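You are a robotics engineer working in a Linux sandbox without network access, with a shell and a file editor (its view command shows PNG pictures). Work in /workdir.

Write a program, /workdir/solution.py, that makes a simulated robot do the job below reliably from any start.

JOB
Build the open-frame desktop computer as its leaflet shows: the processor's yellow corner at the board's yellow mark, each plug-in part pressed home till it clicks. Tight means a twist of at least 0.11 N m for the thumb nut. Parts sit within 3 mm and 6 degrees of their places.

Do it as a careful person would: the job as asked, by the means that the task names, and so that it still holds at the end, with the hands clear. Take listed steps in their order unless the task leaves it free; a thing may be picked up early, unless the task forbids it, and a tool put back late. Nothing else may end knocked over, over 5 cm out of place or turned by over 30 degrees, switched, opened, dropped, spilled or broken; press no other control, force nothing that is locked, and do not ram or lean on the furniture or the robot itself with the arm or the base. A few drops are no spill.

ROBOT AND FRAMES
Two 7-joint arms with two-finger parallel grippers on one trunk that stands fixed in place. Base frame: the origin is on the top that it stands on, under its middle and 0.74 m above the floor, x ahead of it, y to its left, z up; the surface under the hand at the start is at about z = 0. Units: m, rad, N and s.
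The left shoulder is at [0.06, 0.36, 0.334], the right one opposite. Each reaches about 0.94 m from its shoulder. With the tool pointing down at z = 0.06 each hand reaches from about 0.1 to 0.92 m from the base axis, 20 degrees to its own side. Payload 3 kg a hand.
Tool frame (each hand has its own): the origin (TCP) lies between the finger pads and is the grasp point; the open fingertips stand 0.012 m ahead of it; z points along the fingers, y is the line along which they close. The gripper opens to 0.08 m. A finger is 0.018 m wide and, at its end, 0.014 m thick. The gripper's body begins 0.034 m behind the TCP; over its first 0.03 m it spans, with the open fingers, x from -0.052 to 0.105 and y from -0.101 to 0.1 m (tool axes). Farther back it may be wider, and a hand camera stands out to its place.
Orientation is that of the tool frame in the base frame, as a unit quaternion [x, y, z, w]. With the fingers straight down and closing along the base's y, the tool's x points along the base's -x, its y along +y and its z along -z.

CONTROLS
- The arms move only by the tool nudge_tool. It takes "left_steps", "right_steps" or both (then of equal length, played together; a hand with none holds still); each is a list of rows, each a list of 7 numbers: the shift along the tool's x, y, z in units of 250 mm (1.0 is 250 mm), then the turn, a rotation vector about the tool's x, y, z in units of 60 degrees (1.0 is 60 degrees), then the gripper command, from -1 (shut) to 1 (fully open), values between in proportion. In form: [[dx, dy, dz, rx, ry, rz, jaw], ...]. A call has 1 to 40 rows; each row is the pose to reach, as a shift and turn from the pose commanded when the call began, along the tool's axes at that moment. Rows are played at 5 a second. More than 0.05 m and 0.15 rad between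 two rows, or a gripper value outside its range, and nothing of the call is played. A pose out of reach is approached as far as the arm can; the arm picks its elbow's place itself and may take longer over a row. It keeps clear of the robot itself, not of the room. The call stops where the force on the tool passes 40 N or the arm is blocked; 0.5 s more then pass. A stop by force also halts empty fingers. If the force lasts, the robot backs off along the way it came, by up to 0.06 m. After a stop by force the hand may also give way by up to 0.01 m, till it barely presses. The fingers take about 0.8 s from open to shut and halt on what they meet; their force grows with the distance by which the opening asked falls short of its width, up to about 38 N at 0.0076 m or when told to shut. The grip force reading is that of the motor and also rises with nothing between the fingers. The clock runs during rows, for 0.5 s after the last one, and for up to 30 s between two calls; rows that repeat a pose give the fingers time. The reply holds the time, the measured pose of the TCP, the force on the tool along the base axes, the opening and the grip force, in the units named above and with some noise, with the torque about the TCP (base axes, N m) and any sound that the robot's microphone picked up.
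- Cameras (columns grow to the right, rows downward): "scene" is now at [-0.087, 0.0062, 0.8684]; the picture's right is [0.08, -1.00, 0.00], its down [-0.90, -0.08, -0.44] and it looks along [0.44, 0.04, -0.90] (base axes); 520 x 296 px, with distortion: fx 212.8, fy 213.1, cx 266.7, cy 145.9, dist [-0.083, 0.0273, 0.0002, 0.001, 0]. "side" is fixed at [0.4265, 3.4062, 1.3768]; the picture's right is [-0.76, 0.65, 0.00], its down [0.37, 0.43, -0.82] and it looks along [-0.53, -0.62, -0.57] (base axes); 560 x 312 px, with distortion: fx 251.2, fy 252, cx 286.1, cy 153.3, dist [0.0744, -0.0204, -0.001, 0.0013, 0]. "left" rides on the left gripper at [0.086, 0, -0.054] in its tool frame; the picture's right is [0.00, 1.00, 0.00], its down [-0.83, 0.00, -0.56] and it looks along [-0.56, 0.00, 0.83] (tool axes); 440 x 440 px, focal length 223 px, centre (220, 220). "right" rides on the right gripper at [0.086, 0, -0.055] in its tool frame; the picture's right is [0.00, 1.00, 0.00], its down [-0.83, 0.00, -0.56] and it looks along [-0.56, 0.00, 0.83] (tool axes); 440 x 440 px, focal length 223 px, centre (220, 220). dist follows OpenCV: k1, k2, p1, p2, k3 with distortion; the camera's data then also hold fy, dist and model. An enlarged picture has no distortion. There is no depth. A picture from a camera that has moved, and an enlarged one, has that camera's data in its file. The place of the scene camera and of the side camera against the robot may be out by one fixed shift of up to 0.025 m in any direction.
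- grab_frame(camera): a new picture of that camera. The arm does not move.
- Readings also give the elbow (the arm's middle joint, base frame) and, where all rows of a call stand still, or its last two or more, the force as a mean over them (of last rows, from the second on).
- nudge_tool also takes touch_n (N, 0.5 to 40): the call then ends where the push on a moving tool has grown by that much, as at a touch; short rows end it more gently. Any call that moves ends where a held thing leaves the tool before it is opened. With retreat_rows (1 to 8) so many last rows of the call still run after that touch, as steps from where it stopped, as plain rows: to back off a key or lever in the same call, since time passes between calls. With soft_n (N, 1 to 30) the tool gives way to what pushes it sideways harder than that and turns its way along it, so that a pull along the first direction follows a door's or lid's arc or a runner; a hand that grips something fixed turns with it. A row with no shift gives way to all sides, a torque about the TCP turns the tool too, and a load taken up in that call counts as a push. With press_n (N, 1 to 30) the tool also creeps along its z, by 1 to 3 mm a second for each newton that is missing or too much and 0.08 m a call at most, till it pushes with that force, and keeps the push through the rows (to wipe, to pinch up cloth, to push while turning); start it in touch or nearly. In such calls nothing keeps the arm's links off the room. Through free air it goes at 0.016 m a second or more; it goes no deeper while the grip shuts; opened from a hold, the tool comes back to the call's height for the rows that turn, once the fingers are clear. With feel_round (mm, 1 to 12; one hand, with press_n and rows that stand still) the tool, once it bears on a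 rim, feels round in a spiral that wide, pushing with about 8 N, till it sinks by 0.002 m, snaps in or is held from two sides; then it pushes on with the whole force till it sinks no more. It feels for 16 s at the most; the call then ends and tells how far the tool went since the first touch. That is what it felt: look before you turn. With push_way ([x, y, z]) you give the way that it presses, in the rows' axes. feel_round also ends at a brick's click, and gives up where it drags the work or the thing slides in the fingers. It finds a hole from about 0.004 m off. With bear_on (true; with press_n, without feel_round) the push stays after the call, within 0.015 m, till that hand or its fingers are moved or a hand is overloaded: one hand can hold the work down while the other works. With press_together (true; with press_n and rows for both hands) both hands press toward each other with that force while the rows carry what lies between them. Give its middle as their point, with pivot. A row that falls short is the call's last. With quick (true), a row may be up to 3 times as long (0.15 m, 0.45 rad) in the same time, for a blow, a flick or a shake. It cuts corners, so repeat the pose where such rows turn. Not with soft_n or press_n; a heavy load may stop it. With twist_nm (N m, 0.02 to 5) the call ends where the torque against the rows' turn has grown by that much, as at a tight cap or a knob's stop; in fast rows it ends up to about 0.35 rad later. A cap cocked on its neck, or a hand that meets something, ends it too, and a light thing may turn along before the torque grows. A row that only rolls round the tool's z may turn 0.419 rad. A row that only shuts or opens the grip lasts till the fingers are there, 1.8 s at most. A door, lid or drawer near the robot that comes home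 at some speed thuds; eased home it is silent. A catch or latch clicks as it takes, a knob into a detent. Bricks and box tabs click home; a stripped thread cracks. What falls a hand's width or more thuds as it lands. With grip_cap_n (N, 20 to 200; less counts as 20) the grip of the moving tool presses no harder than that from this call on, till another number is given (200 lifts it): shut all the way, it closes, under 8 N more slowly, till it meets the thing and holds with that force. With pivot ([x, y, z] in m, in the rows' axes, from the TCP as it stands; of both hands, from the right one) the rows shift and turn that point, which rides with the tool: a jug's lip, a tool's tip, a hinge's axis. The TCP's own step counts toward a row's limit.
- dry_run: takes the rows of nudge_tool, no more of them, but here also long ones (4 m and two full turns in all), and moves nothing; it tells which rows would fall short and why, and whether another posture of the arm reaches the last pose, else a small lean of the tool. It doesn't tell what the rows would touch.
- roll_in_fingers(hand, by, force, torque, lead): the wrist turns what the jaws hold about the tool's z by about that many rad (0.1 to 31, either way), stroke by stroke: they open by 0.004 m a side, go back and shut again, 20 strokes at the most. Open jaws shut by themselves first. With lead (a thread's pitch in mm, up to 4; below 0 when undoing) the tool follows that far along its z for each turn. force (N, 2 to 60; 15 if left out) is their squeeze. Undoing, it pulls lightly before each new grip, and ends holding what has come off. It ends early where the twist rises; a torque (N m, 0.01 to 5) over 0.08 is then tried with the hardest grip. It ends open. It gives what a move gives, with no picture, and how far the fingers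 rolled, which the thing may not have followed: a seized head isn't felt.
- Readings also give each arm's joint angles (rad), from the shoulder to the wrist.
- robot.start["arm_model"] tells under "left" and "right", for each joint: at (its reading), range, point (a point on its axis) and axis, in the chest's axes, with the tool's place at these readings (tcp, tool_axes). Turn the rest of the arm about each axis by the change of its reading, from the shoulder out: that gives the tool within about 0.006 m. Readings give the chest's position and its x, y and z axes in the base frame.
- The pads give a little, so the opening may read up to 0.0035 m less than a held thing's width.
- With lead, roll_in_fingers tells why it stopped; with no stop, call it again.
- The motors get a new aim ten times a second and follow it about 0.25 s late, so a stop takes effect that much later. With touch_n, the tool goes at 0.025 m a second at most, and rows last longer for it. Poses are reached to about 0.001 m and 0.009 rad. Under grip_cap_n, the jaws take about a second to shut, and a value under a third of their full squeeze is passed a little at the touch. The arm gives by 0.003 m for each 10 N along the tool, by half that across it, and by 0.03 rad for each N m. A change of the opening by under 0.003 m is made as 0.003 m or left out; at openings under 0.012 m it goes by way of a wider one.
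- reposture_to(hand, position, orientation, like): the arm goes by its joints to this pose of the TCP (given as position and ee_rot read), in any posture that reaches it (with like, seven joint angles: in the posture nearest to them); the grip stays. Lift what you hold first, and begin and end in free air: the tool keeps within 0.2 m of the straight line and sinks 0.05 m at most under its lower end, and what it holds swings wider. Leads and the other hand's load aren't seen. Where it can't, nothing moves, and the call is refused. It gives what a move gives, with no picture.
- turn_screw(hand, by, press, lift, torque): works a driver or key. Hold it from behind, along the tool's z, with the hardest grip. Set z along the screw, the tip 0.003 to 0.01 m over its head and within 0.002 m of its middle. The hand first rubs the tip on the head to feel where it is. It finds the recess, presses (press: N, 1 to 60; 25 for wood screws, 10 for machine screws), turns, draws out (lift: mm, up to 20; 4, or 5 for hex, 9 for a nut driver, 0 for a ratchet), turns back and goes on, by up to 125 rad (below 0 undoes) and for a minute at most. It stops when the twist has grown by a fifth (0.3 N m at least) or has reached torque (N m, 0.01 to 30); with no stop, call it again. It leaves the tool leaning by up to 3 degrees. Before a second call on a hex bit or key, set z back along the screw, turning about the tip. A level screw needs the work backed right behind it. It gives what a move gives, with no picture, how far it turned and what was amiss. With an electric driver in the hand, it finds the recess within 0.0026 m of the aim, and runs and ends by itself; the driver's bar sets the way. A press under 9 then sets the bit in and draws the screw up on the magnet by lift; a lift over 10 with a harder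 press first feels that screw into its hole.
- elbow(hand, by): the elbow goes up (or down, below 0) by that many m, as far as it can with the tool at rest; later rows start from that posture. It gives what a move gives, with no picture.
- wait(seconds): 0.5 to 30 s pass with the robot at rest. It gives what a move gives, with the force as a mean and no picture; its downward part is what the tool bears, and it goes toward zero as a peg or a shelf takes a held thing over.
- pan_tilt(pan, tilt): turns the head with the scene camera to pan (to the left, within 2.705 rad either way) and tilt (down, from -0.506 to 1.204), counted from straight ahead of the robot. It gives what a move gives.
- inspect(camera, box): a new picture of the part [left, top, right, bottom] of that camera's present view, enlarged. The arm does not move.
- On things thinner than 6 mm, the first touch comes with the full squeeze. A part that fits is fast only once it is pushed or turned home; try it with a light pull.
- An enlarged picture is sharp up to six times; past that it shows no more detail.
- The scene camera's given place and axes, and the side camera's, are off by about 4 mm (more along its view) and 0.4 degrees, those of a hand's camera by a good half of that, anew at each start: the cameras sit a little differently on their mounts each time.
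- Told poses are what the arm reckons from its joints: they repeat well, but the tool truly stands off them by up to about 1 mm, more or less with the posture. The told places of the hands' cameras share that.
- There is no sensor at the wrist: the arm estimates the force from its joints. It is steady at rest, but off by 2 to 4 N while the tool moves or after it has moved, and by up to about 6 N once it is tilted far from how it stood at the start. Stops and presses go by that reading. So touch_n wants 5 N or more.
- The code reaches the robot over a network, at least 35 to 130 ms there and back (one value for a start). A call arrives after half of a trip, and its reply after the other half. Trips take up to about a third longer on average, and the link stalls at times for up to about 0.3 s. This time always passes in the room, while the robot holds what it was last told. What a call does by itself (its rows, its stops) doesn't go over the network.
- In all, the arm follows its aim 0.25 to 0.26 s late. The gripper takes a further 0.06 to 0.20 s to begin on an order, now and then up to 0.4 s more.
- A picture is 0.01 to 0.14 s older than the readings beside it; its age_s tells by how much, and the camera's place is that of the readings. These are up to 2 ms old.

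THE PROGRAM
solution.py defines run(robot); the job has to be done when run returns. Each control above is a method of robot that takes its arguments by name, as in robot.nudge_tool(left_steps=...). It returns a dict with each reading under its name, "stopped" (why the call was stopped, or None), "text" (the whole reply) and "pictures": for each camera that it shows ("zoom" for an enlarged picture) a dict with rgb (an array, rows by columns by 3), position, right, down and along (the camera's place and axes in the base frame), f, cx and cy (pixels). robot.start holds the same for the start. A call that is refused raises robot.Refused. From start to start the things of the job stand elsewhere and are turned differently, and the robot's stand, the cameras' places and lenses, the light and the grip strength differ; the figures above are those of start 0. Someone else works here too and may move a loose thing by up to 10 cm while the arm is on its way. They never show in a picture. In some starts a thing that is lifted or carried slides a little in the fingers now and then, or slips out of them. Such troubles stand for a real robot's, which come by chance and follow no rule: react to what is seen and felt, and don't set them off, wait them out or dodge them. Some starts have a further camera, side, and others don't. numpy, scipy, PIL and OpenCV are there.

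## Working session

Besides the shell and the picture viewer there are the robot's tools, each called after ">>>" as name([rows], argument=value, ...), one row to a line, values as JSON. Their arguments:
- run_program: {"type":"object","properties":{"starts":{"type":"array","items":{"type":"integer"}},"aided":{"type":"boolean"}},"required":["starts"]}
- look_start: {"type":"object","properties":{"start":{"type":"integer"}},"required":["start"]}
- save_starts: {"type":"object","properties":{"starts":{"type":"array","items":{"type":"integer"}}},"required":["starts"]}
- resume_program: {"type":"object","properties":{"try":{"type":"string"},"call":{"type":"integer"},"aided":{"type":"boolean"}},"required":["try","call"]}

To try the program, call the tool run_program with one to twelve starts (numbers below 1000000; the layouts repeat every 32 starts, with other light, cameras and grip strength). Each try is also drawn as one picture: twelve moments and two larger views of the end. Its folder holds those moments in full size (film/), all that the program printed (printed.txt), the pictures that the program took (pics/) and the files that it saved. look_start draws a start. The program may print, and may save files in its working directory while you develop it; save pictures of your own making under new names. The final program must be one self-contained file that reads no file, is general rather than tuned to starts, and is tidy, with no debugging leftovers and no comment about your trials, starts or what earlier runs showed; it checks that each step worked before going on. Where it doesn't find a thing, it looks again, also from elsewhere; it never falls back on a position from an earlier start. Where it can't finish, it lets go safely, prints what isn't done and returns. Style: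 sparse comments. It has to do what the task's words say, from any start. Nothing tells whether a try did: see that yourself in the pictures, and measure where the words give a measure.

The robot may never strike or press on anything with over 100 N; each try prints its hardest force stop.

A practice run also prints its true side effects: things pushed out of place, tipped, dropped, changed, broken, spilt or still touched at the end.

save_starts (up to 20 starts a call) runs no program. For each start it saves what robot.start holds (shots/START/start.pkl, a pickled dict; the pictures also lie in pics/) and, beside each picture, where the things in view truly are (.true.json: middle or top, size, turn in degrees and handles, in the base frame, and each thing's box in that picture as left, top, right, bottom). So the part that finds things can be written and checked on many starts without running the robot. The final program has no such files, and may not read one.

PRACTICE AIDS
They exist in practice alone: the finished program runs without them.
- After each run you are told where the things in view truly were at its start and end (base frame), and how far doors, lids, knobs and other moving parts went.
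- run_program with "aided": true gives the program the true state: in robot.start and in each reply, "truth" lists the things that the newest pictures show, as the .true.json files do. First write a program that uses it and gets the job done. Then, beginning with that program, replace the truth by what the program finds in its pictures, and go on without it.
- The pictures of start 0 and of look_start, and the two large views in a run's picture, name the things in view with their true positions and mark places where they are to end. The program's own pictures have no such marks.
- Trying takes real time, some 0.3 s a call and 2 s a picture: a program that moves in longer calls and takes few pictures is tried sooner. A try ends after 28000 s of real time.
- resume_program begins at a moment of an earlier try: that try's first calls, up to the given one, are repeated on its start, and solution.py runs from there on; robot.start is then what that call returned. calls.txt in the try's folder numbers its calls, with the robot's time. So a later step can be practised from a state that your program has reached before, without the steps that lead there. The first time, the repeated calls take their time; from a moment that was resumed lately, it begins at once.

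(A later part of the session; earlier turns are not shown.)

```bash
cd /workdir && cat dev/p2_parts.py dev/p2_find.py dev/p2_stray.py
```

```text
# ---------------------------------------------------------------- the parts
# Each has its origin under its middle, with x to the right, y to the rear and z up as the leaflet draws it.

SIGNS = list(itertools.product((-1, 1), (-1, 1)))
UPRIGHT, UPSIDE_DOWN = [pose()], [pose(rx=180)]
ON_X, ON_Y = [pose(ry=90), pose(ry=-90)], [pose(rx=90), pose(rx=-90)]
FLIPS, QUARTERS = [pose(rx=180), pose(ry=180), pose(rz=180)], [pose(rz=90), pose(rz=180), pose(rz=270)]
STUDS = [(76 * x, 76 * y) for x, y in SIGNS]
BOARD_ON_STAND = 23.0


class Part:
    """`body`: the box to grip; `turns`: its symmetry about z (0 if round); `rests`, `fallen`: how it may lie;
    `rivals`: turns about its middle that leave it looking nearly the same."""

    def __init__(self, name, solids, body=None, turns=1, rests=UPRIGHT, fallen=(), rivals=(), step=1.5):
        self.name, self.shape, self.turns = name, Shape(solids, step), turns
        self.body = None if body is None else np.reshape(body, (3, 2)).astype(float)
        self.rests, self.fallen = list(rests), list(fallen)
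        self.rivals = [pose(*self.shape.middle) @ turn @ pose(*-self.shape.middle) for turn in rivals]
        self.radius = norm(self.shape.points - self.shape.middle, axis=1).max()

    def balls(self, T):
        """Balls that cover the part at pose T."""
        counts = np.ceil(self.shape.half / 14).astype(int)
        cell = self.shape.half / counts
        middles = list(itertools.product(*((2 * np.arange(n) + 1 - n) * c for n, c in zip(counts, cell))))
        return np.c_[apply(T, self.shape.middle + middles), np.full(len(middles), norm(cell))]


def block(x, y, a, b, z0, z1, paint, **more):
    return box(x - a, x + a, y - b, y + b, z0, z1, paint, **more)


def socket(x, y, a, b, top, wall, paint, foot=0.0):
    return [block(x, y, a, b, foot, top, paint), block(x, y, a - wall, b - wall, top, top + 0.02, 'mouth')]


def ring(r, height, paint):
    return [lathe(0, 0, [(r - 0.5, 0), (r, 0.5), (r, height - 0.5), (r - 0.5, height)], paint, 32, crease=50),
            disc(0, 0, 2.8, height + 0.03, 'mouth', 20, weight=0.4), disc(0, 0, 2.8, -0.01, 'mouth', 20, weight=0.4)]


def corner_mark(x, y, z):
    return prism([(x, y), (x + 12, y), (x, y + 12)], z, z + 0.05, 'yellow')


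def board_solids():
    solids = [block(0, 0, 85, 85, -3, 0, 'pcb'), box(-85, -60.3, -51.2, 56, -0.5, 30, 'steel', bevel=0.6),
              block(-14, -47, 43, 10.7, 0, 3, 'black'), block(-10, 12, 23.75, 23.75, 0, 3, 'black'),
              block(-10, 12, 17.1, 17.1, 0, 3.05, 'gold'), corner_mark(-41.35, -19.33, 0)]
    solids += [disc(x, y, 5.5, 0.03, 'gold') for x, y in STUDS]
    for row in [(-36, 73, 13.4, 3.7, 7, 1.6, 'black'), (4, 73, 9.15, 5.4, 12, 1.8, 'steel'),
                (35, 4, 3.5, 66, 7.4, 1.55, 'black'), (56, 4, 3.5, 66, 7.4, 1.55, 'black'),
                (77, 4, 6.5, 27, 12, 1.85, 'cream'), (76, -46, 5.35, 7.9, 9, 1.6, 'black'),
                (-11, -71, 45, 3.9, 11.5, 2.1, 'cream')]:
        solids += socket(*row)
    for a, b in SIGNS:
        solids += [block(-10 + 22.85 * a, 12 + 18.05 * b, 1.45, 6.25, 3, 5.9, 'steel'),
                   block(-10 + 18.05 * a, 12 + 22.85 * b, 6.25, 1.45, 3, 5.9, 'steel'),
                   block(-14 + 38.2 * a, -47 + 12.15 * b, 6.1, 0.85, 0, 7.3, 'black')]
    for a in (-1, 1):
        solids += [block(-14 + 43.05 * a, -47, 1.25, 13, 0, 7.3, 'black'),
                   lathe(-10, 12 + 36.5 * a, [(1.8, 0), (1.8, 17), (0.8, 19)], 'gold', 12)]
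    for y in range(-12, 44, 11):
        solids += [block(-52.4, y, 3.25, 3.25, 0, 6, 'frame'), lathe(-45, y, [(2.5, 0), (2.5, 5.7)], 'steel', 12)]
    return solids


def holder_solids():
    solids = [prism(rounded(-115, 115, -117.5, 117.5, 6), 0, 8, 'rack')]
    for x, y, a, b, top in [(-88, 35, 6.5, 68.5, 15), (-50, 35, 6.5, 68.5, 15), (-5, 60, 8.8, 29.3, 18),
                            (85, 73, 15.4, 6, 14), (85, 25, 11.4, 7.5, 18), (0, -97.3, 59.5, 3.4, 19.5)]:
        solids.append(block(x, y, a, b, 8, top, 'rack'))
    return solids + socket(35, -12, 8, 10.4, 15.5, 5.2, 'rack', 8) + socket(-20, -85, 47.5, 6.7, 17, 5.4, 'rack', 8)


LEAFLET = Part('leaflet', [block(0, 148.5, 210, 148.5, -2, 0, 'white').moved(pose(rx=63))], step=6)
MAT = Part('mat', [box(-620, 630, -900, 0, -2, 0, 'table')], step=6)
FOOTING = Part('robot', [lathe(0, 0, [(54, 0), (54, 20), (44, 70)], 'frame'), box(-80, 68, -30, 30, 60, 135, 'black')] + [
    solid.moved(pose(60, y)) for y in (-360, 360) for solid in (
        prism([(14, -96), (14, 96), (-140, -74), (-140, 74)], 0, 16, 'white'),
        Solid([(*p, z) for x, r, z in ((0, 74, 0), (0, 74, 30), (0, 57, 140), (-90, 66, 0), (-90, 60, 95))
               for p in circle(x, 0, r)], 'white'),
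        lathe(0, 0, [(58, 140), (58, 333)], 'white'))], step=5)
FRAME = Part('frame', [prism(rounded(-107.1, 107.1, -107.1, 107.1, 11.6), 1.6, 11.9, 'frame'),
                       box(-100.4, 100.4, -105.3, -97.4, 12, 12.2, 'stripe')]
             + [lathe(x, y, [(2.1, 12), (2.1, 36.7), (1.05, 38.2)], 'white', 16) for x, y in STUDS], step=2)
STUD = Part('stud', [lathe(0, 0, [(2.1, 0), (2.1, 7.7), (1.05, 9.2)], 'white')], step=0.5)
HOLDER = Part('card holder', holder_solids(), step=2.5)
PAD = Part('processor block', [block(0, 0, 16, 26, 0, 14, 'white', bevel=0.6)], turns=2)
REST = Part('board rest', [block(0, 0, 60, 60, 0, 20, 'white', weight=0.01)])
BOARD = Part('main board', board_solids(), (-85, -60.3, -51.2, 56, 7, 30))
SPACER = Part('spacer', ring(6, 14, 'gold'),
              (-6, 6, -6, 6, 0, 14), 0, fallen=ON_X[:1], step=0.7)
NUT = Part('thumb nut', ring(7.95, 10, 'red'), (-8, 8, -8, 8, 0, 10), 0, fallen=ON_X[:1], step=0.7)
DRIVE = Part('drive', [block(0, 0, 40, 9.9, 0, 2.1, 'black'), block(0, 0, 40, 9.8, 2.1, 9, 'teal')]
             + [block(0, 4.5 * k, 40, 0.78, 9, 12.8, 'teal') for k in range(-2, 3)],
             (-40, 40, -10, 10, 0, 12.8), 2, fallen=ON_Y[:1] + UPSIDE_DOWN)
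PROCESSOR = Part('processor', [block(0, 0, 20, 20, 0, 1.4, 'pcb'), block(0, 0, 16.5, 16.5, 1.4, 4.5, 'steel', bevel=0.35),
                               corner_mark(-15, -15, 4.5)],
                 (-16.5, 16.5, -16.5, 16.5, 1.4, 4.5), fallen=UPSIDE_DOWN, rivals=QUARTERS, step=1)
STICK = Part('boot stick', [block(0, 0, 6, 2.3, 0, 10, 'steel'), block(0, 0, 9, 4, 9.5, 41.8, 'yellow', bevel=1.2)],
             (-9, 9, -4, 4, 11, 42), 2, (), ON_Y[:1], FLIPS[:1], step=1)
WIRELESS = Part('wireless card', [block(0, 0, 10.5, 0.8, 0, 32, 'pcb'), box(-9.4, 9.4, -3.1, -0.8, 9, 28, 'steel')],
                (-10.4, 10.4, -3.2, 0.8, 8, 32), 1, (), ON_Y, FLIPS, step=1)
SINK = Part('heat sink', [block(3.06 * k, 0, 0.55, 28, 8, 34, 'fins', weight=1.0 if abs(k) == 9 else 0.25) for k in range(-9, 10)]
            + [block(0, 0, 28, 28, 4.3, 8, 'fins'), block(0, 0, 18, 18, 0, 4.3, 'steel', weight=0),
               block(0, 0, 8, 42.5, 4.3, 7.4, 'steel')]
            + [disc(0, y, 2.75, 7.43, 'mouth', 16) for y in (-36.5, 36.5)]
            + [lathe(23.5 * a, 23.5 * b, [(1.4, 34), (1.4, 39), (1, 40)], 'steel', 12) for a, b in SIGNS],
            (-28, 28, -28, 28, 8, 34), 2, fallen=ON_X[:1] + UPSIDE_DOWN)
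FAN = Part('fan', [block(0, 0, 28, 28, 0, 14, 'orange'), disc(0, 0, 25.8, 14.03, 'black', 48)]
           + [disc(23.5 * a, 23.5 * b, 2.1, 14.03, 'mouth', 12) for a, b in SIGNS],
           (-28, 28, -28, 28, 0, 14), 4, fallen=ON_X[:1])
MEMORY = Part('memory module', [block(0, 0, 0.7, 63, 0, 7, 'pcb'), block(0, 0, 3, 66.5, 6.5, 33.8, 'red'),
                                box(-3.25, 3.25, 29.8, 62.3, 27, 34, 'white')],
              (-3, 3, -66, 66, 7, 33.7), 1, (), ON_X, FLIPS)
POWER = Part('power module', [block(0, 0, 3.4, 24, 0, 11, 'black'), block(0, 0, 4.5, 25, 10.5, 40, 'purple', bevel=0.6)],
             (-4.5, 4.5, -25, 25, 11, 40), 2, (), ON_X[:1], FLIPS[:1])
BUTTON = Part('power button', [block(0, 0, 2.45, 5, 0, 8, 'black'), block(0, 0, 7.9, 7.9, 7.9, 24, 'white', bevel=0.8),
                               lathe(0, 0, [(5.4, 24), (5.4, 25.5)], 'green')],
              (-8, 8, -8, 8, 8, 24), 2, ON_X[:1] + ON_Y[:1], UPRIGHT + UPSIDE_DOWN, QUARTERS[:1], step=0.8)
CARD = Part('graphics card', [box(-58, 92, -0.8, 1.8, 9, 66, 'black'), block(0, 0, 42, 0.8, 4.2, 9, 'black'),
                              box(-42, -31.1, -0.8, 0.8, 0, 4.2, 'gold'), box(-28.9, 42, -0.8, 0.8, 0, 4.2, 'gold'),
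                              box(-54, 90, -17, -0.8, 11, 65.5, 'blue', bevel=0.8), box(-59.3, -58, -17, 1.8, 9, 70, 'steel')],
            (-54, 90, -17, 1.8, 9, 66), 1, ON_Y[:1], ON_Y[1:] + UPRIGHT + UPSIDE_DOWN)

IN_HOLDER = [(MEMORY, pose(-88, 35, 9)), (MEMORY, pose(-50, 35, 9)), (POWER, pose(-5, 60, 9)),
             (STICK, pose(85, 25, 9)), (WIRELESS, pose(85, 73, 9))]
STOCKED = Part('card holder', HOLDER.shape.solids + [s.moved(T) for part, T in IN_HOLDER for s in part.shape.solids], step=2.5)


# ---------------------------------------------------------------- finding parts in a picture

TABLE, GOLD, FINS = (PAINTS.index(p) for p in ('table', 'gold', 'fins'))


def paint_distance(tones, paint):
    """Squared distance from a paint, which may look paler or stronger, and darker or brighter, than it is."""
    hue, grey = TONES[paint, 1:] - TONES[TABLE, 1:], tones[..., 1:3] - TONES[TABLE, 1:]
    strong = norm(hue)
    share = np.clip(grey @ hue / (strong ** 2 + 1e-6), 0.5, 1.3)
    off = norm(grey - share[..., None] * hue, axis=-1) / (0.1 + 0.12 * strong)
    glare = (tones[..., 0] > 5.25) & (paint == GOLD)
    return np.minimum(np.where(glare, 1.0, 9.0),
                      off ** 2 + ((tones[..., 0] - TONES[paint, 0]) / (0.3 + 0.45 * min(strong, 1.0))) ** 2)


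def likeness(tones, paint, under):
    """From -1 to 1: is this tone rather the paint, or what would be seen there without it?"""
    if paint == FINS:
        return np.clip(np.minimum(2 * np.log(tones[..., 3] / 1.7), 3 - 0.5 * paint_distance(tones, paint)), -1, 1)
    other = np.zeros(tones.shape[:-1])
    for p in np.unique(under):
        other = np.where(under == p, paint_distance(tones, p), other)
    return np.clip((np.minimum(other, 6.0) - paint_distance(tones, paint)) / 4, -1, 1)


class Sight:
    """A view with the light taken out, judged by the things known to be in it."""

    def __init__(self, view):
        self.view = view
        u, v = np.meshgrid(*(np.arange(2, n, 5.0) for n in view.size))
        uv = np.stack([u, v], -1)
        far, paint, _, which = view.cast(uv.reshape(-1, 2), view.others)
        self.far, self.under = far.reshape(u.shape), np.where(which < 0, TABLE, paint).reshape(u.shape)
        light = view.sample(uv, 1.5) - TONES[self.under]
        self.light = np.stack([median_filter(light[..., k], 27, mode='mirror') for k in range(3)], -1)
        cast = np.median(light[..., 1:], (0, 1))
        self.light[..., 1:] = self.light[..., 1:].clip(cast - 0.15, cast + 0.15)
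        rough = cv2.GaussianBlur(np.abs(view.tones(0.6)[..., 0] - view.tones(2.0)[..., 0]), (0, 0), 2.0)[2::5, 2::5]
        self.rough = (rough + 1e-3) / (percentile_filter(rough, 20, 27, mode='mirror') + 2e-3)

    def cell(self, uv):
        j, i = np.moveaxis(np.clip(np.round((uv - 2) / 5).astype(int), 0, np.array(self.under.shape[::-1]) - 1), -1, 0)
        return i, j

    def at(self, uv):
        i, j = self.cell(uv)
        return np.concatenate([self.view.sample(uv) - self.light[i, j], self.rough[i, j, None]], -1), self.under[i, j]

    def painted(self, shape, T):
        """How well the faces of the shape at pose T show their paints, and what share of it is in sight."""
        corners = self.view.project(apply(T, shape.points))
        uv = np.random.default_rng(0).uniform(corners.min(0), corners.max(0), (900, 2))
        whole = (self.view.cast(uv, [(shape, T)])[3] == 0).sum()
        uv = uv[self.view.inside(uv)]
        _, paint, normal, which = self.view.cast(uv, [(shape, T)] + self.view.others)
        tones, under = self.at(uv)
        weight = (which == 0) * (0.3 + np.maximum(normal[:, 2], 0))
        total, count = 0.0, 1e-6
        for p in np.unique(paint[(which == 0) & TELLING[paint]]):
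            w = weight * (paint == p)
            total += w @ likeness(tones, p, under) / np.sqrt(w.sum())
            count += np.sqrt(w.sum())
        return total / count, (which == 0).sum() / (whole + 1)


class TopView:
    """A picture redrawn as a map of the bench, on which outlines are looked for."""
    LEVEL = 10.0

    def __init__(self, sight, grain, bounds):
        self.sight, self.grain, view = sight, grain, sight.view
        corners = view.on_level(np.array([(0, 0), (0, 1), (1, 0), (1, 1)]) * view.size, self.LEVEL)[:, :2]
        self.origin = np.maximum(corners.min(0), bounds[0])
        counts = np.maximum((np.minimum(corners.max(0), bounds[1]) - self.origin) // grain, 4).astype(int)
        x, y = np.meshgrid(*(np.arange(2 * n) * grain / 2 for n in counts), indexing='ij')
        uv = view.project(np.stack([x + self.origin[0], y + self.origin[1], 0 * x + self.LEVEL], -1))
        self.seen = view.inside(uv)[::2, ::2]
        self.tones, self.under = sight.at(uv[::2, ::2])
        dx, dy = np.gradient(cv2.GaussianBlur(view.sample(uv), (0, 0), 0.7), axis=(0, 1))
        steps = [soft(2 * norm(dx * np.cos(a) + dy * np.sin(a), axis=-1)) for a in np.arange(8, dtype=np.float32) * np.pi / 8]
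        self.layers = {k: self.seen * cv2.dilate(steps[k] - 0.6 * steps[k - 4], np.ones((3, 3)))[::2, ::2] for k in range(8)}

    def layer(self, key):
        if key not in self.layers:
            self.layers[key] = (self.seen * likeness(self.tones, PAINTS.index(key), self.under)).astype(np.float32)
        return self.layers[key]

    def matches(self, part, rest, most):
        """The best few poses of the part as it lies that way up, each with a score."""
        T, points, angles, paints, weights = stencil(part, rest)
        eye = self.sight.view.T[:3, 3]
        flat = points[:, :2] * ((eye[2] - self.LEVEL) / (eye[2] - points[:, 2:])) / self.grain
        pad = int(norm(flat, axis=1).max()) + 2
        layers = {key: np.pad(self.layer(key), pad) for key in [*range(8), *set(paints)]}
        span = 360 / max(1, part.turns) if abs(rest[2, 2]) > 0.9 else 360
        count = 1 if part.turns == 0 and abs(rest[2, 2]) > 0.9 else int(np.clip(pad * 2.6, 24, 90) * span / 360)
        (n, m), scores = self.seen.shape, []
        for yaw in np.arange(count) * span / count:
            keys = np.round((angles + yaw) / 22.5).astype(int) % 8
            total = np.zeros((n, m), np.float32)
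            for (i, j), key, w in zip(np.round(flat @ pose(rz=yaw)[:2, :2].T).astype(int) + pad, [*keys, *paints], weights):
                total += w * layers[key][i:i + n, j:j + m]
            scores.append(total)
        best, turn = np.max(scores, 0), np.argmax(scores, 0)
        tops = np.argwhere((best >= cv2.dilate(best, np.ones((7, 7)))) & self.seen)
        found = []
        for i, j in sorted(tops, key=lambda ij: -best[ij[0], ij[1]])[:most]:
            spot = np.r_[self.origin + self.grain * np.array([i, j]), self.LEVEL]
            spot = eye + (spot - eye) * (eye[2] - np.median(points[:, 2])) / (eye[2] - self.LEVEL)
            found.append((best[i, j], pose(spot[0], spot[1], rz=turn[i, j] * span / count) @ T))
        return found


def level_under(point, things):
    down = np.array([[0.0, 0.0, -1.0]])
    drops = [shape.cast(apply(inv(T), (point[0], point[1], 900)), down @ T[:3, :3])[0][0] for shape, T in things]
    return 900 - min(drops + [900])


def spot(top, part):
    """Places where the part seems to lie as it was laid out, as (score, pose)."""
    sight, view, found = top.sight, top.sight.view, []
    for rest in part.rests:
        for match, T in top.matches(part, rest, 4 if part.turns else 8):
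            middle, eye = apply(T, part.shape.middle), view.T[:3, 3]
            level = level_under(middle, view.others)
            if match < 0.42 or level > 16:
                continue
            T = shifted(T, *((eye - middle) * level / (eye[2] - middle[2])))
            spin = 5 if part.turns or abs(rest[2, 2]) < 0.9 else 0
            fit = refine(part.shape, T, [view], (3, 3, 2, 1, 1, spin), 'table', pose(*apply(T, part.shape.middle)),
                         top.grain * np.array([1.5, 1.0, 0.7, 0.6]))
            paints, share = sight.painted(part.shape, fit.T)
            if share > 0.45:
                middle, height = apply(fit.T, part.shape.middle), apply(T, part.shape.middle)[2]
                middle = eye + (middle - eye) * (eye[2] - height) / (eye[2] - middle[2])
                T = pose(*middle, rz=yaw_of(fit.T @ inv(T))) @ pose(*-apply(T, part.shape.middle)) @ T
                found.append((0.5 * match + (0.4 * fit.score + 0.15 * paints) * share, T))
    return sorted(found, key=lambda pair: -pair[0])


def laid(part, rest):
    points = apply(rest, part.shape.points)
    low, high = points.min(0), points.max(0)
    return shifted(rest, -(low[0] + high[0]) / 2, -(low[1] + high[1]) / 2, -low[2])


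def stencil(part, rest):
    """Edge points with their directions and face points with their paints, as seen from straight above."""
    T, rng = laid(part, rest), np.random.default_rng(1)
    f = 200 * 2000 / part.radius
    view = View(dict(rgb=np.zeros((440, 440, 3)), f=f, cx=220, cy=220), pose(0.1, 0.1, 2000, rx=180))
    outline = Outline(part.shape, T, view, 'table', 3000)
    edges = np.searchsorted(np.cumsum(outline.weight), (np.arange(56) + 0.5) / 56 * outline.weight.sum())
    uv = rng.uniform(20, 420, (3000, 2))
    far, paint, _, which = view.cast(uv, [(part.shape, T)])
    faces, shares = [], []
    for p in np.unique(paint[(which == 0) & TELLING[paint]]):
        ids = np.flatnonzero((paint == p) & (which == 0))
        faces += list(ids[:round(0.4 * np.sqrt(len(ids)))])
    points = np.vstack([apply(T, outline.points[edges]), view.T[:3, 3] + view.rays(uv[faces]) * far[faces, None]])
    angles = np.degrees(np.arctan2(-outline.across[edges, 1], outline.across[edges, 0]))
    weights = np.r_[np.full(56, 1 / 56), np.full(len(faces), 0.5 / max(1, len(faces)))].astype(np.float32)
    return T, points, angles, [PAINTS[p] for p in paint[faces]], weights


# ---------------------------------------------------------------- finding a part that may lie any way up

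class Relief:
    """The heights of the known things, on a grid over the bench."""
    GRAIN = 2.0

    def __init__(self, things, bounds):
        self.origin = bounds[0]
        x, y = np.meshgrid(*(np.arange(a, b, self.GRAIN) for a, b in bounds.T), indexing='ij')
        self.points = np.stack([x, y, 0 * x], -1)
        for shape, T in things:
            corners = apply(T, shape.points)[:, :2]
            under = ((self.points[..., :2] > corners.min(0)) & (self.points[..., :2] < corners.max(0))).all(-1)
            eye = np.r_[corners.mean(0), 1e5]
            rays = unit(self.points[under] * (1, 1, 0) - eye)
            far = shape.cast(apply(inv(T), eye), rays @ T[:3, :3])[0]
            self.points[under, 2] = np.maximum(self.points[under, 2], eye[2] + rays[:, 2] * far)
        self.heights = cv2.erode(self.points[..., 2].astype(np.float32), np.ones((3, 3)))

    def gap(self, P):
        """How far each set of points could sink."""
        i, j = np.moveaxis(np.round((P[..., :2] - self.origin) / self.GRAIN).astype(int), -1, 0)
        return (P[..., 2] - self.heights[i.clip(0, len(self.heights) - 1), j.clip(0, self.heights.shape[1] - 1)]).min(-1)


@functools.lru_cache(None)
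def skin(part):
    """Points spread over the part, from its middle, with their paints and their normals scaled by area."""
    half, rows = part.shape.half, []
    counts = np.ceil(2 * half / np.sqrt(half @ np.roll(half, 1) / 28)).astype(int).clip(2)
    for axis, side in itertools.product(range(3), (-1, 1)):
        cuts = [(2 * np.arange(n) + 1 - n) / n * h if k != axis else [0] for k, (n, h) in enumerate(zip(counts, half))]
        way, cell = side * np.eye(3)[axis], np.delete(2 * half / counts, axis).prod()
        rays = unit(np.array(list(itertools.product(*cuts))) - 1e5 * way)
        far, paint, _ = part.shape.cast(part.shape.middle + 1e5 * way, rays)
        rows += [np.r_[1e5 * way + d * ray, cell * way, p] for d, ray, p in zip(far, rays, paint) if np.isfinite(d)]
    rows = np.array(rows, np.float32)
    return rows[:, :3], rows[:, 3:6], rows[:, 6].astype(int)


class Trace:
    """Where in a view each of a part's paints shows better than the known things explain."""

    def __init__(self, view, part):
        sight, self.view = Sight(view), view
        uv = np.stack(np.meshgrid(*(np.arange(0, n, 2.0) for n in view.size)), -1)
        tones, under = sight.at(uv)
        under = np.where(KNOWN[under], under, PAINTS.index('black'))
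        other = np.min([np.where(cv2.dilate(np.uint8(under == p), np.ones((5, 5))), paint_distance(tones, p), 6)
                        for p in np.unique(under)], 0)
        self.far = sight.far[sight.cell(uv)]
        self.maps = np.zeros((len(PAINTS), *under.shape), np.float32)
        for p in np.unique(part.shape.paint[KNOWN[part.shape.paint]]):
            self.maps[p] = likeness(tones, p, under) if p == FINS else np.clip((other - paint_distance(tones, p)) / 4, -1, 1)
            self.maps[p] *= 1.0 if p == FINS else min(1.0, 0.4 + norm(TONES[p, 1:]))

    def cells(self, P):
        """The points' places in the maps, and whether they are in sight."""
        uv = self.view.project(P)
        j, i = np.moveaxis((uv / 2 + 0.5).astype(int).clip(0, np.array(self.far.shape[::-1]) - 1), -1, 0)
        return i, j, self.view.inside(uv) & (norm(P - self.view.T[:3, 3], axis=-1) < self.far[i, j] + 6)


def traces_on(relief, traces, part):
    """The places where the part's paints show most."""
    P = relief.points + (0, 0, 1.5 * part.shape.half.min())
    total, count = np.zeros(P.shape[:2]), 0.7
    for trace in traces:
        i, j, seen = trace.cells(P)
        total, count = total + seen * trace.maps.max(0)[i, j], count + seen
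    size = int(np.sort(part.shape.half)[1] / relief.GRAIN) * 2 + 1
    heat = cv2.GaussianBlur(total / count * (P[..., 2] < 110), (0, 0), size / 3)
    tops = np.argwhere(heat >= cv2.dilate(heat, np.ones((2 * size + 1, 2 * size + 1))))
    return [P[i, j] for i, j in sorted(tops, key=lambda ij: -heat[ij[0], ij[1]])[:6] if heat[i, j] > 0.25 * heat.max()]


def settle(relief, traces, part, place, reach, count=1500):
    """Lets many poses round the place compete; gives the best as (score, pose)."""
    points, normals, paints = skin(part)
    traces = [trace for trace in traces if trace.cells(place + (0, 0, 20))[2]][:4]
    rng, lying = np.random.default_rng(0), Rotation.from_matrix([T[:3, :3] for T in UPRIGHT + UPSIDE_DOWN + ON_X + ON_Y])
    whole = np.abs(normals).sum() / 6 * max(1, len(traces))

    def judged(turns, spots):
        R = turns.as_matrix().astype(np.float32)
        P = points @ R.transpose(0, 2, 1) + spots[:, None] * (1, 1, 0)
        middles = np.c_[spots[:, :2], spots[:, 2] - relief.gap(P)]
        P[..., 2] += middles[:, 2:]
        scores = -0.006 * np.abs(spots[:, 2]) - 0.03 * (1 - np.abs(R[:, 2]).max(1)) ** 0.5
        for trace in traces:
            i, j, seen = trace.cells(P)
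            area = np.maximum(0, (unit(trace.view.T[:3, 3] - middles)[:, None] @ R)[:, 0] @ normals.T)
            scores += (seen * area * trace.maps[paints, i, j]).sum(1) / whole
        return scores, middles

    turns = Rotation.from_rotvec(np.outer(rng.uniform(0, 7, 3 * count), (0, 0, 1))) * lying[rng.integers(6, size=3 * count)]
    turns = Rotation.from_rotvec(rng.normal(size=(3 * count, 3)) * rng.choice((0, 0.3), (3 * count, 1))) * turns
    spots = np.r_[place[:2], 0] + rng.normal(size=(3 * count, 3)) * (reach / 2, reach / 2, 0)
    for spread in 0.2 * 0.72 ** np.arange(8):
        scores, _ = judged(turns, spots)
        ups = (turns.as_matrix()[:, 2] @ lying.as_matrix()[:, 2].T).argmax(1)
        best = np.concatenate([ids[np.argsort(-scores[ids])[:int(100 * spread) + 2]] for ids in map(np.flatnonzero, ups == np.c_[:6])])
        heirs, noise = np.resize(best, count), rng.normal(size=(count, 6)) * spread * (np.c_[:count] >= len(best))
        noise *= rng.random((count, 6)) < 0.6
        turns = Rotation.from_rotvec(noise[:, :3] * min(2, 35 / part.radius + 0.4)) * turns[heirs]
        spots = spots[heirs] + noise[:, 3:] * (20 + part.radius / 4)
    turns, spots = turns[:len(best)], spots[:len(best)]
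    (scores, middles), found = judged(turns, spots), []
    for k in np.argsort(-scores):
        T = pose(*middles[k]) @ twist(np.r_[0, 0, 0, turns[k].as_rotvec(degrees=True)]) @ pose(*-part.shape.middle)
        if all(T[2, :3] @ other[2, :3] < 0.9 for _, other in found):
            found.append((scores[k], T))
    return found


def flattened(relief, part, T):
    """The pose next to T in which the part lies level on what is under it."""
    middle, up = apply(T, part.shape.middle), np.eye(3)[np.abs(T[2, :3]).argmax()] * np.sign(T[2, :3])
    if part.turns == 0 and abs(T[2, 2]) < 0.7:
        up = unit(T[2, :3] * (1, 1, 0))
    turn = Rotation.align_vectors([(0, 0, 1)], [T[:3, :3] @ up])[0].as_rotvec(degrees=True)
    T = pose(*middle) @ twist(np.r_[0, 0, 0, turn]) @ pose(*-middle) @ T
    return shifted(T, z=-relief.gap(apply(T, np.vstack([part.shape.points, part.shape.middle + skin(part)[0]]))))


def pin_down(relief, views, part, place):
    """The part's pose from close views of the place, with a score."""
    found, options = settle(relief, [Trace(view, part) for view in views], part, place, 6 + part.radius / 3), []
    for score, guess in found[:4]:
        for T in [guess] + [guess @ turn for turn in part.rivals if (guess @ turn)[2, :3] @ guess[2, :3] > 0.7]:
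            axes, spin = pose(*apply(T, part.shape.middle)), 5.0
            for start, free, bonus in (T, (3, 3, 3, 6, 6, spin), 0), (flattened(relief, part, T), (3, 3, 0.4, 0, 0, spin), 0.06):
                if score > 0.5 * found[0][0] and near(start @ pose(*part.shape.middle), T @ pose(*part.shape.middle), 7, 25):
                    fit = search(part.shape, [start], views, grid((3, 3, 0), 1.5), free, 'table', 1.6, axes)
                    options.append((fit.score + bonus + 0.5 * score - 0.3 * off_colour(part.shape, fit.T, views), fit.T))
                    log('    option', score, fit.score, options[-1][0], bonus, show(fit.T))  #dbg
    return max(options, key=lambda option: option[0], default=(0, None))
```

```bash
cd /workdir && cat dev/p3_arm.py dev/p4_hand.py
```

```text
# ---------------------------------------------------------------- arm postures and paths

MOUNT = pose(86.0, 0, -54.5) @ pose(ry=-34.1) @ pose(rz=90)
SHOULDERS = np.array([(60.0, 360.0), (60.0, -360.0)])
HAND_BALLS = np.array([(0, y, -68, 38) for y in (-68, -23, 23, 68)] + [(82, 0, -66, 33), (45, 0, -88, 22), (-38, 0, -63, 26)]
                      + [(0, y, -9, 21) for y in (-48, -16, 16, 48)], float)


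def hand_down(x, y, z, yaw=0.0, lean=0.0):
    """Fingers down, the camera toward the robot at yaw 0; a lean of 34 has the camera look straight down."""
    return pose(x, y, z, rz=yaw) @ pose(ry=180 + lean)


def beads(a, b, radius):
    n = int(norm(np.subtract(b, a)) / radius) + 2
    return np.c_[np.linspace(a, b, n), np.full(n, radius)]


STAND = np.vstack([beads((5, 0, 120), (-160, 0, 830), 22), beads((-80, 0, 100), (42, 0, 100), 35),
                   [(0, 0, 30, 54), (-120, 0, 890, 75)]]
                  + [np.r_[beads((x, y, 110), (x, y, 260), 78), beads((x - 5, y, 35), (x - 80, y, 35), 80)]
                     for x, y in SHOULDERS])


class Chain:
    """One arm's kinematics, with balls that cover its links."""

    def __init__(self, model, chest):
        self.at, self.limits = np.array(model['at']), np.array(model['range'])
        self.points = P = apply(chest, 1000 * np.array(model['point']))
        self.axes = A = unit(np.array(model['axis']))
        tool = pose(*(1000 * np.array(model['tcp'])))
        tool[:3, :3] = Rotation.from_matrix(np.array(model['tool_axes']).T).as_matrix()
        self.tool = chest @ tool
        self.K = np.array([np.cross(np.eye(3), a) for a in A])
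        fore = A[4] * np.sign(A[4] @ (P[4] - P[3]))
        balls = [(0, P[0] + s * A[1], 62) for s in (-55, 55)]
        balls += [(2, P[0] + t * (P[2] - P[0]), 60) for t in (0.3, 0.55, 0.8)]
        balls += [(2, P[3] + s * A[3], 62) for s in (-55, 55)]
        balls += [(4, P[4] - d * fore, 60) for d in (320, 250, 190)]
        balls += [(4, P[4] - d * fore + s * A[5], r) for d, r in ((125, 42), (62, 46), (0, 52)) for s in (-55, 55)]
        balls += [(6, apply(self.tool, (0, 0, -d)), 48) for d in (250, 187, 125)]
        balls += [(6, apply(self.tool, b[:3]), b[3]) for b in HAND_BALLS]
        self.link, self.middles, self.radii = (np.array(column) for column in zip(*balls))

    def links(self, Q):
        d = (np.atleast_2d(Q) - self.at)[..., None, None]
        L = np.tile(np.eye(4), (len(d), 7, 1, 1))
        L[..., :3, :3] += np.sin(d) * self.K + (1 - np.cos(d)) * (self.K @ self.K)
        L[..., :3, 3] = self.points - (L[..., :3, :3] @ self.points[..., None])[..., 0]
        for i in range(1, 7):
            L[:, i] = L[:, i - 1] @ L[:, i]
        return L

    def tools(self, Q):
        return self.links(Q)[:, 6] @ self.tool

    def balls(self, Q, load=()):
        load = np.reshape(load, (-1, 4))
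        L = self.links(Q)[:, np.r_[self.link, np.full(len(load), 6)]]
        middles = np.vstack([self.middles, apply(self.tool, load[:, :3])])
        return (L[..., :3, :3] @ middles[..., None])[..., 0] + L[..., :3, 3], np.r_[self.radii, load[:, 3]]

    def solve(self, T, Q, swing=None, rounds=45):
        """Joint angles for T from each seed in Q; `swing` asks for the elbow that far out of the upright plane."""
        Q = np.array(Q, float)
        swing = np.full(len(Q), np.nan) if swing is None else swing
        side = unit(np.cross((0, 0, 1), T[:3, 3] - 200 * T[:3, 2] - self.points[0]))
        for i in range(rounds + 1):
            L = self.links(Q)
            F = L[:, 6] @ self.tool
            a = (L[..., :3, :3] @ self.axes[..., None])[..., 0]
            p = (L[..., :3, :3] @ self.points[..., None])[..., 0] + L[..., :3, 3]
            error = np.c_[(T[:3, 3] - F[:, :3, 3]) / 300,
                          Rotation.from_matrix(T[:3, :3] @ F[:, :3, :3].transpose(0, 2, 1)).as_rotvec()]
            if i == rounds:
                return Q, norm(error, axis=1) < 1.5e-3
            asked = np.isfinite(swing) * (0.4 if i < rounds - 10 else 0.0)
            row = (np.cross(a, p[:, 3:4] - p) @ side) * (np.arange(7) < 3) / 300 * asked[:, None]
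            J = np.concatenate([np.cross(a, F[:, None, :3, 3] - p) / 300, a, row[..., None]], 2)
            error = np.c_[error, asked * (np.nan_to_num(swing) - (p[:, 3] - self.points[0]) @ side) / 300]
            for _ in range(2):
                step = np.linalg.solve(J @ J.transpose(0, 2, 1) + 2e-4 * np.eye(7), J @ error[..., None])[..., 0]
                stuck = ((Q <= self.limits[:, 0] + 0.03) & (step < 0)) | ((Q >= self.limits[:, 1] - 0.03) & (step > 0))
                if not stuck.any():
                    break
                J = J * ~stuck[..., None]
            step *= np.minimum(1, 0.4 / (norm(step, axis=1, keepdims=True) + 1e-9))
            Q = np.clip(Q + step, self.limits[:, 0] + 0.03, self.limits[:, 1] - 0.03)

    def postures(self, T, near, spare=0):
        way = T[:3, 3] - 200 * T[:3, 2] - self.points[0]
        heading = np.arctan2(way[1], way[0]) * self.axes[0, 2]
        seeds = [(s, heading, 0.25, 0, 2.3, 0, 0.9, roll) for s in (0, -90, 90, -190, 190) for roll in (-2.6, -0.8, 1.0)]
        loose = np.vstack([near, np.random.default_rng(spare).uniform(*self.limits.T, (spare, 7))])
        seeds = np.vstack([seeds, np.c_[np.full(len(loose), np.nan), loose]])
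        Q, solved = self.solve(T, seeds[:, 1:], seeds[:, 0])
        return Q[solved]

    def strain(self, Q):
        margin = np.minimum(Q - self.limits[:, 0], self.limits[:, 1] - Q)
        wanted = np.array([0.3, 0.3, 0.3, 0.14, 0.3, 0.3, 0.3])
        elbow = self.balls(Q)[0][:, 5:7, 2].mean(1)
        return (3 * (np.maximum(0, 1 - margin / wanted) ** 2).sum(1) + 0.35 * np.abs(Q[:, [2, 4]]).sum(1)
                + np.maximum(0, 560 - elbow) / 200)


def box_distance(P, T, half):
    d = np.abs(apply(inv(T), P)) - half
    return norm(np.maximum(d, 0), axis=-1) + np.minimum(d.max(-1), 0)


def ball_distance(P, balls):
    square = (P * P).sum(-1)[..., None] + (balls[:, :3] ** 2).sum(1) - 2 * P @ balls[:, :3].T
    return (np.sqrt(np.maximum(square, 0)) - balls[:, 3]).min(-1)


class Space:
    """What an arm has to keep off: the room's boxes, the things' boxes, the robot's stand and the other arm."""

    def __init__(self, chain, room, things, other, load=()):
        self.chain, self.room, self.things, self.load = chain, room, things, load
        self.balls = np.vstack([STAND, np.reshape(other, (-1, 4))])

    def clearance(self, Q, in_transit=True):
        B, r = self.chain.balls(Q, self.load)
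        P, r = B[:, 2:], r[2:]
        hand = len(self.chain.radii) - len(HAND_BALLS) - 2
        own = ball_distance(P[:, 5:], self.balls) - r[5:] - 20 * (np.arange(5, len(r)) < hand + 7)
        far = ball_distance(P[:, :5], self.balls[np.abs(self.balls[:, 1] - self.chain.points[0, 1]) > 1]) - r[:5]
        upper = norm(P[:, hand - 3:, None] - B[:, None, :5], axis=-1).min(2) - 60 - r[hand - 3:]
        wrist = norm(P[:, 8:hand, None] - B[:, None, :3], axis=-1).min(2) - 90 - r[8:hand]
        free = np.min([box_distance(P, *b) for b in self.room], 0) - r
        low = np.min([P[..., 2]] + [box_distance(P, *b) for b in self.things], 0) - r
        if not in_transit:
            own, free, low = own[:, :hand - 5], free[:, :hand + 7], low[:, :hand]
        return np.hstack([own, far, upper, wrist, free, low]).min(1)

    def passable(self, a, b, margin):
        return self.clearance(np.linspace(a, b, int(np.abs(b - a).max() / 0.03) + 2)).min() > margin

    def path(self, a, b, seed=0):
        margin = min(18.0, self.clearance(np.array([a, b])).min() - 2.0)
        if self.passable(a, b, margin):
            return [a, b]
        rng = np.random.default_rng(seed)
        trees = [[(a, None)], [(b, None)]]
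        for k in range(900):
            middle = a + rng.uniform() * (b - a)
            aim = np.clip(middle + rng.normal(size=7) * min(1.2, 0.15 + k / 150), *(self.chain.limits.T + [[0.1], [-0.1]]))
            tips = []
            for tree in (trees if k % 2 else trees[::-1]):
                node = min(tree, key=lambda n: norm(n[0] - aim))
                line = np.linspace(node[0], aim, int(np.abs(aim - node[0]).max() / 0.03) + 2)
                blocked = np.flatnonzero(self.clearance(line) <= margin)
                if len(blocked):
                    if blocked[0] < 6:
                        break
                    aim = line[blocked[0] - 3]
                tree.append((aim, node))
                tips.append((tree[-1], not len(blocked)))
            if len(tips) == 2 and tips[1][1]:
                halves = [[], []]
                for half, (node, _) in zip(halves, tips if k % 2 else tips[::-1]):
                    while node:
                        half.append(node[0])
                        node = node[1]
                return self.shortened(halves[0][::-1] + halves[1][1:], margin)
        return None

    def shortened(self, path, margin):
        for _ in range(2):
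            points = [q for a, b in zip(path, path[1:]) for q in np.linspace(a, b, 4)[:-1]] + [path[-1]]
            path, i = [points[0]], 0
            while i < len(points) - 1:
                i = next((j for j in range(len(points) - 1, i + 1, -1) if self.passable(points[i], points[j], margin)), i + 1)
                path.append(points[i])
            path = path[::-1]
        return path


# ---------------------------------------------------------------- one arm with its hand and camera

# Stretches of a pad's outline: both ends and the way out of the pad.
PAD_EDGES = np.array([((8.8, 2.5, 9.3), (8.8, 8, 9.3), (0, 0, 1)), ((8.8, 9.5, 7.5), (8.8, 9.5, -3), (0, 1, 0)),
                      ((-8, 2.5, -6.2), (-8, 7, -6.2), (0, 0, -1)), ((-0.6, 8.1, -6.2), (-6.6, 8.1, -6.2), (0, 1, 0))])


@functools.lru_cache(None)
def hand_shape(opening):
    camera, stalk = [(93, -49), (71, -62), (85, -85), (108, -70)], [(20, -88), (25, -102), (75, -66), (82, -80)]
    solids = [box(-21, 21, -101, 101, -125, -34, 'finger'), box(-52, -20, -17, 17, -82, -45, 'finger')]
    solids += [Solid([(x, y, z) for x, z in side for y in (-16, 16)], 'finger') for side in (camera, stalk)]
    outline = [(9, 0, 12), (9, 14, 12), (9, 0, -5), (10.5, 25, -22), (10.5, 25, -34), (10.5, 11, -34)]
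    return Shape(solids + [Solid([(a * x, side * (opening / 2 + y), z) for x, y, z in outline for a in (-1, 1)], 'finger')
                           for side in (-1, 1)], step=4)


@functools.lru_cache(None)
def finger_shape(opening):
    return Shape(hand_shape(opening).solids[-2:], step=4)


def clearance(shape, T, things):
    """How far the shape at pose T keeps off these (shape, pose) pairs, counted up to 10 mm."""
    least = 10.0
    for other, S in things:
        M = inv(S) @ T
        if box_distance(apply(M, shape.middle), pose(*other.middle), other.half) < norm(shape.half) + 10:
            edges = apply(inv(M), other.samples[:, :3])
            edges = edges[(np.abs(edges - shape.middle) < shape.half + 10).all(1)]
            least = min(least, other.distance(apply(M, shape.points)).min(), shape.distance(edges).min(initial=10))
    return least


def camera_pose(picture):
    T = pose(*(1000 * np.array(picture['position'])))
    T[:3, :3] = Rotation.from_matrix(np.c_[picture['right'], picture['down'], picture['along']]).as_matrix()
    return T


def pad_shift(view, tool, opening):
    """How far the dark finger pads seem to stand off their place, in the tool's axes, and how well they showed."""
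    ends = np.array([(edge + np.outer((1, 1, 0), (0, opening / 2, 0))) * (1, side, 1) for edge in PAD_EDGES for side in (-1, 1)])
    a, b, out = (view.project(apply(tool, P)) for P in (ends[:, 0], ends[:, 1], ends[:, 0] + ends[:, 2]))
    across = unit(b - a) @ np.array([[0.0, 1.0], [-1.0, 0.0]])
    across = (across * np.sign((across * (out - a)).sum(1, keepdims=True)))[:, None]
    points, best = np.linspace(ends[:, 0], ends[:, 1], 8), np.zeros(3)
    for span, grain, step in (10, 0.8, 3.0), (1.6, 0.2, 1.2), (0.4, 0.05, 1.0):
        shifts = best + grid((span, span, 1.4 * span), grain) @ MOUNT[:3, :3].T
        uv = view.project(apply(tool, points[:, :, None] + shifts))
        inner, outer = (view.sample(uv + k * step * across, 0.7 * step)[..., 0] for k in (-1, 1))
        rise = (np.exp(outer) - np.exp(inner)).mean(0)
        if step > 2:
            scores = (np.clip(outer - inner, -0.4, 0.6) - 0.3 * inner).mean((0, 1))
        else:
            scores = (rise / (np.abs(rise).max(1, keepdims=True) + 2)).mean(0)
        best = shifts[scores.argmax()]
    return best, scores.max()


def hand_looking(eye, target, yaw=0.0):
    along = unit(np.subtract(target, eye))
    right = unit(np.cross(pose(rz=yaw)[:3, 0], along))
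    T = pose(*eye)
    T[:3, :3] = np.c_[right, np.cross(along, right), along]
    return T @ inv(MOUNT)


class Arm:
    """`T` is the tool's measured pose, `aim` its commanded one, `camera` the camera's true pose on the tool."""

    def __init__(self, robot, side, bench):
        self.robot, self.side, self.bench = robot, side, bench
        self.chain = Chain(robot.start['arm_model'][side], pose(*(1000 * np.array(robot.start['chest position']))))
        self.home = hand_down(260, self.chain.points[0, 1], 480)
        self.jaw, self.other = 80.0, None
        self.read(robot.start)
        self.aim = self.T
        self.camera = inv(self.T) @ camera_pose(robot.start['pictures'][side])

    def read(self, reply):
        def value(name):
            return np.array(reply[f'{self.side}_{name}'], float)
        self.T = pose(*(1000 * value('position')))
        self.T[:3, :3] = Rotation.from_quat(value('ee_rot')).as_matrix()
        self.q, self.width = value('joint angles'), 1000 * float(value('grip_width'))
        self.force, self.moment, self.squeeze = value('contact_force'), value('moment'), float(value('finger_force'))
        self.stopped, self.text = reply['stopped'], reply['text']
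        self.bench.clicks += any(line.startswith('heard') and 'snap' in line for line in self.text.split('\n'))

    @property
    def held(self):
        return next((thing for thing in self.bench.things if thing.on is self), None)

    def play(self, rows, **options):
        """Runs through rows of (pose, opening); tells whether it got to the end."""
        steps = [[*(untwist(inv(self.aim) @ T) / np.repeat([250, 60], 3)).tolist(), float(jaw) / 40 - 1] for T, jaw in rows]
        self.read(self.robot.nudge_tool(**{self.side + '_steps': steps}, **options))
        poses, self.jaw = [self.aim] + [T for T, _ in rows], rows[-1][1]
        arrived = not self.stopped and 'out of reach' not in self.text
        if "row's line" in self.text:
            line = [a @ twist(k * untwist(inv(a) @ b)) for a, b in zip(poses, poses[1:]) for k in np.linspace(0, 1, 30)]
            self.aim = min(line, key=lambda T: norm((T - self.T) * (60, 60, 60, 1)))
        else:
            self.aim = poses[-1] if arrived and 'press_n' not in options else self.T
        self.check_hold()
        return arrived

    def check_hold(self):
        if self.held and self.jaw == 0 and (self.width < 0.7 or 'left the tool' in self.text):
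            raise Lost

    def rows(self, a, b, step=25.0):
        d = untwist(inv(a) @ b)
        n = int(max(norm(d[:3]) / step, norm(d[3:]) / 6)) + 1
        return [(a @ twist(d * (k + 1) / n), self.jaw) for k in range(n)]

    def move(self, *goals, step=25.0, **options):
        rows = [row for a, b in zip((self.aim, *goals), goals) for row in self.rows(a, b, step)]
        return all(self.play(rows[i:i + 40], **options) for i in range(0, len(rows), 40))

    def open_to(self, opening):
        self.play([(self.aim, min(opening, 80.0))])

    @property
    def load(self):
        return self.held.part.balls(self.held.local) if self.held else ()

    def space(self, other=None, hands=True):
        """With the other arm at the joint angles `other`; its hand counts only with `hands`."""
        P, r = self.other.chain.balls(self.other.q if other is None else other, self.other.load)
        count = None if hands else len(self.chain.radii) - len(HAND_BALLS) - 1
        return Space(self.chain, self.bench.room, self.bench.boxes(), np.c_[P[0], r][:count], self.load)

    def posture(self, T, space, in_transit=True, thorough=True):
        """The least awkward joint angles for T, with their cost."""
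        best = np.inf, None
        for spare in (0, 60, 300) if thorough else (0,):
            Q = self.chain.postures(T, self.q, spare)
            if len(Q):
                free = space.clearance(Q, in_transit)
                cost = self.chain.strain(Q) + np.maximum(0, 30 - free) / 15 + 0.1 * np.abs(Q - self.q).max(1)
                cost[free < 0] = np.inf
                best = min(best, (cost.min(), Q[cost.argmin()]), key=lambda pair: pair[0])
            if best[0] < 3:
                break
        return best

    def go(self, T, q=None):
        """A planned move through free air."""
        space = self.space()
        q = self.posture(T, space)[1] if q is None else q
        if q is None:
            return False
        for attempt in range(3):
            self.rise(40 * attempt)
            path = space.path(self.q, q, attempt)
            if path and self.follow(path, T):
                return True
        log('go failed', self.side, show(T), path is None)  #dbg
        return False

    def follow(self, path, T):
        stops = [q for a, b in zip(path, path[1:]) for q in np.linspace(a, b, int(np.abs(b - a)[:6].max() / 1.2) + 2)[1:]]
        for q, goal in zip(stops, [*self.chain.tools(stops)[:-1], T]):
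            try:
                self.read(self.robot.reposture_to(hand=self.side, position=(goal[:3, 3] / 1000).tolist(), like=q.tolist(),
                                                  orientation=Rotation.from_matrix(goal[:3, :3]).as_quat().tolist()))
            except self.robot.Refused:
                return False
            self.aim = self.T if self.stopped else goal
            self.check_hold()
            if self.stopped:
                return False
        return True

    def lifted(self, T, q, space, least=0.0, way=(0, 0, 1)):
        """The first pose on the way up from T that is clear of all things, with its joint angles."""
        best = -np.inf, T, q
        for height in np.arange(least, least + 141, 10):
            above = shifted(T, *(height * np.array(way)))
            (q,), (solved,) = self.chain.solve(above, [q], rounds=12)
            free = space.clearance(q)[0] - height / 40
            if solved and free > best[0]:
                best = free, above, q
            if not solved or free + height / 40 > 20:
                break
        return best

    def glide(self, *goals):
        """Short moves through free air that keep the arm's posture."""
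        for T in goals:
            (q,), (solved,) = self.chain.solve(T, [self.q], rounds=20)
            if not (solved and self.follow([self.q, q], T) or self.move(T)):
                return False
        return True

    def rise(self, least=0.0):
        outward = unit(min(self.aim[:2, 3] - SHOULDERS, key=norm))
        for way in (0, 0, 1), (*(0.7 * outward), 0.7):
            free, above, _ = self.lifted(self.aim, self.q, self.space(), least, way)
            if gap(above, self.aim)[0] > 1:
                self.glide(above)
            if free > 0:
                break

    def park(self):
        if gap(self.T, self.home)[0] > 20 and not self.go(self.home):
            raise Trouble(f'the {self.side} arm found no way back')

    def look(self, zoom=1.0, at=None):
        middle = np.array([220.0, 220.0])
        if at is not None:
            P = apply(inv(self.T @ MOUNT), at)
            middle = np.clip(middle + 223 * P[:2] / max(P[2], 1), 220 / zoom, 440 - 220 / zoom)
        frame = np.clip(np.r_[middle - 220 / zoom, middle + 220 / zoom], 0, 440)
        self.read(self.robot.wait(seconds=0.5))
        self.check_hold()
        picture = self.robot.inspect(camera=self.side, box=frame.tolist())['pictures']['zoom']
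        view = View(picture, self.T @ self.camera)
        for arm in self, self.other:
            view.moving[arm] = (finger_shape if arm is self else hand_shape)(round(arm.width)), arm.T
            if arm.held:
                view.moving[arm.held] = arm.held.part.shape, arm.held.T
        return view

    def calibrate(self):
        """Finds where the camera truly sits from a picture of the fingers."""
        self.open_to(50)
        found = []
        for lean in 0, -12, 10, -25:
            if self.go(self.home @ pose(ry=lean)):
                shift, score = pad_shift(self.look(2.1, apply(self.T, (4, 0, 2))), self.T, self.width)
                log('calibration', self.side, shift, score)  #dbg
                found += [shift] * int(score > 0.6)
                agreed = [other for other in found if norm(other - shift) < 0.6]
                if len(agreed) > 1:
                    self.camera = shifted(self.camera, *-np.mean(agreed, 0))
                    return
        raise Trouble(f'the {self.side} camera does not show the fingers well enough')

    def frame_on(self, points, margin):
        """A picture that just takes in these points."""
        P = apply(inv(self.T @ MOUNT), points)
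        uv = P[:, :2] / np.maximum(P[:, 2:], 20)
        low, high = np.maximum(uv.min(0), -0.98), np.minimum(uv.max(0), 0.98)
        half = (high - low).max() / 2 + margin / np.median(P[:, 2])
        view = self.look(np.clip(0.98 / half, 1, 6), apply(self.T @ MOUNT, 100 * np.r_[(low + high) / 2, 1]))
        view.close = True
        return view
```

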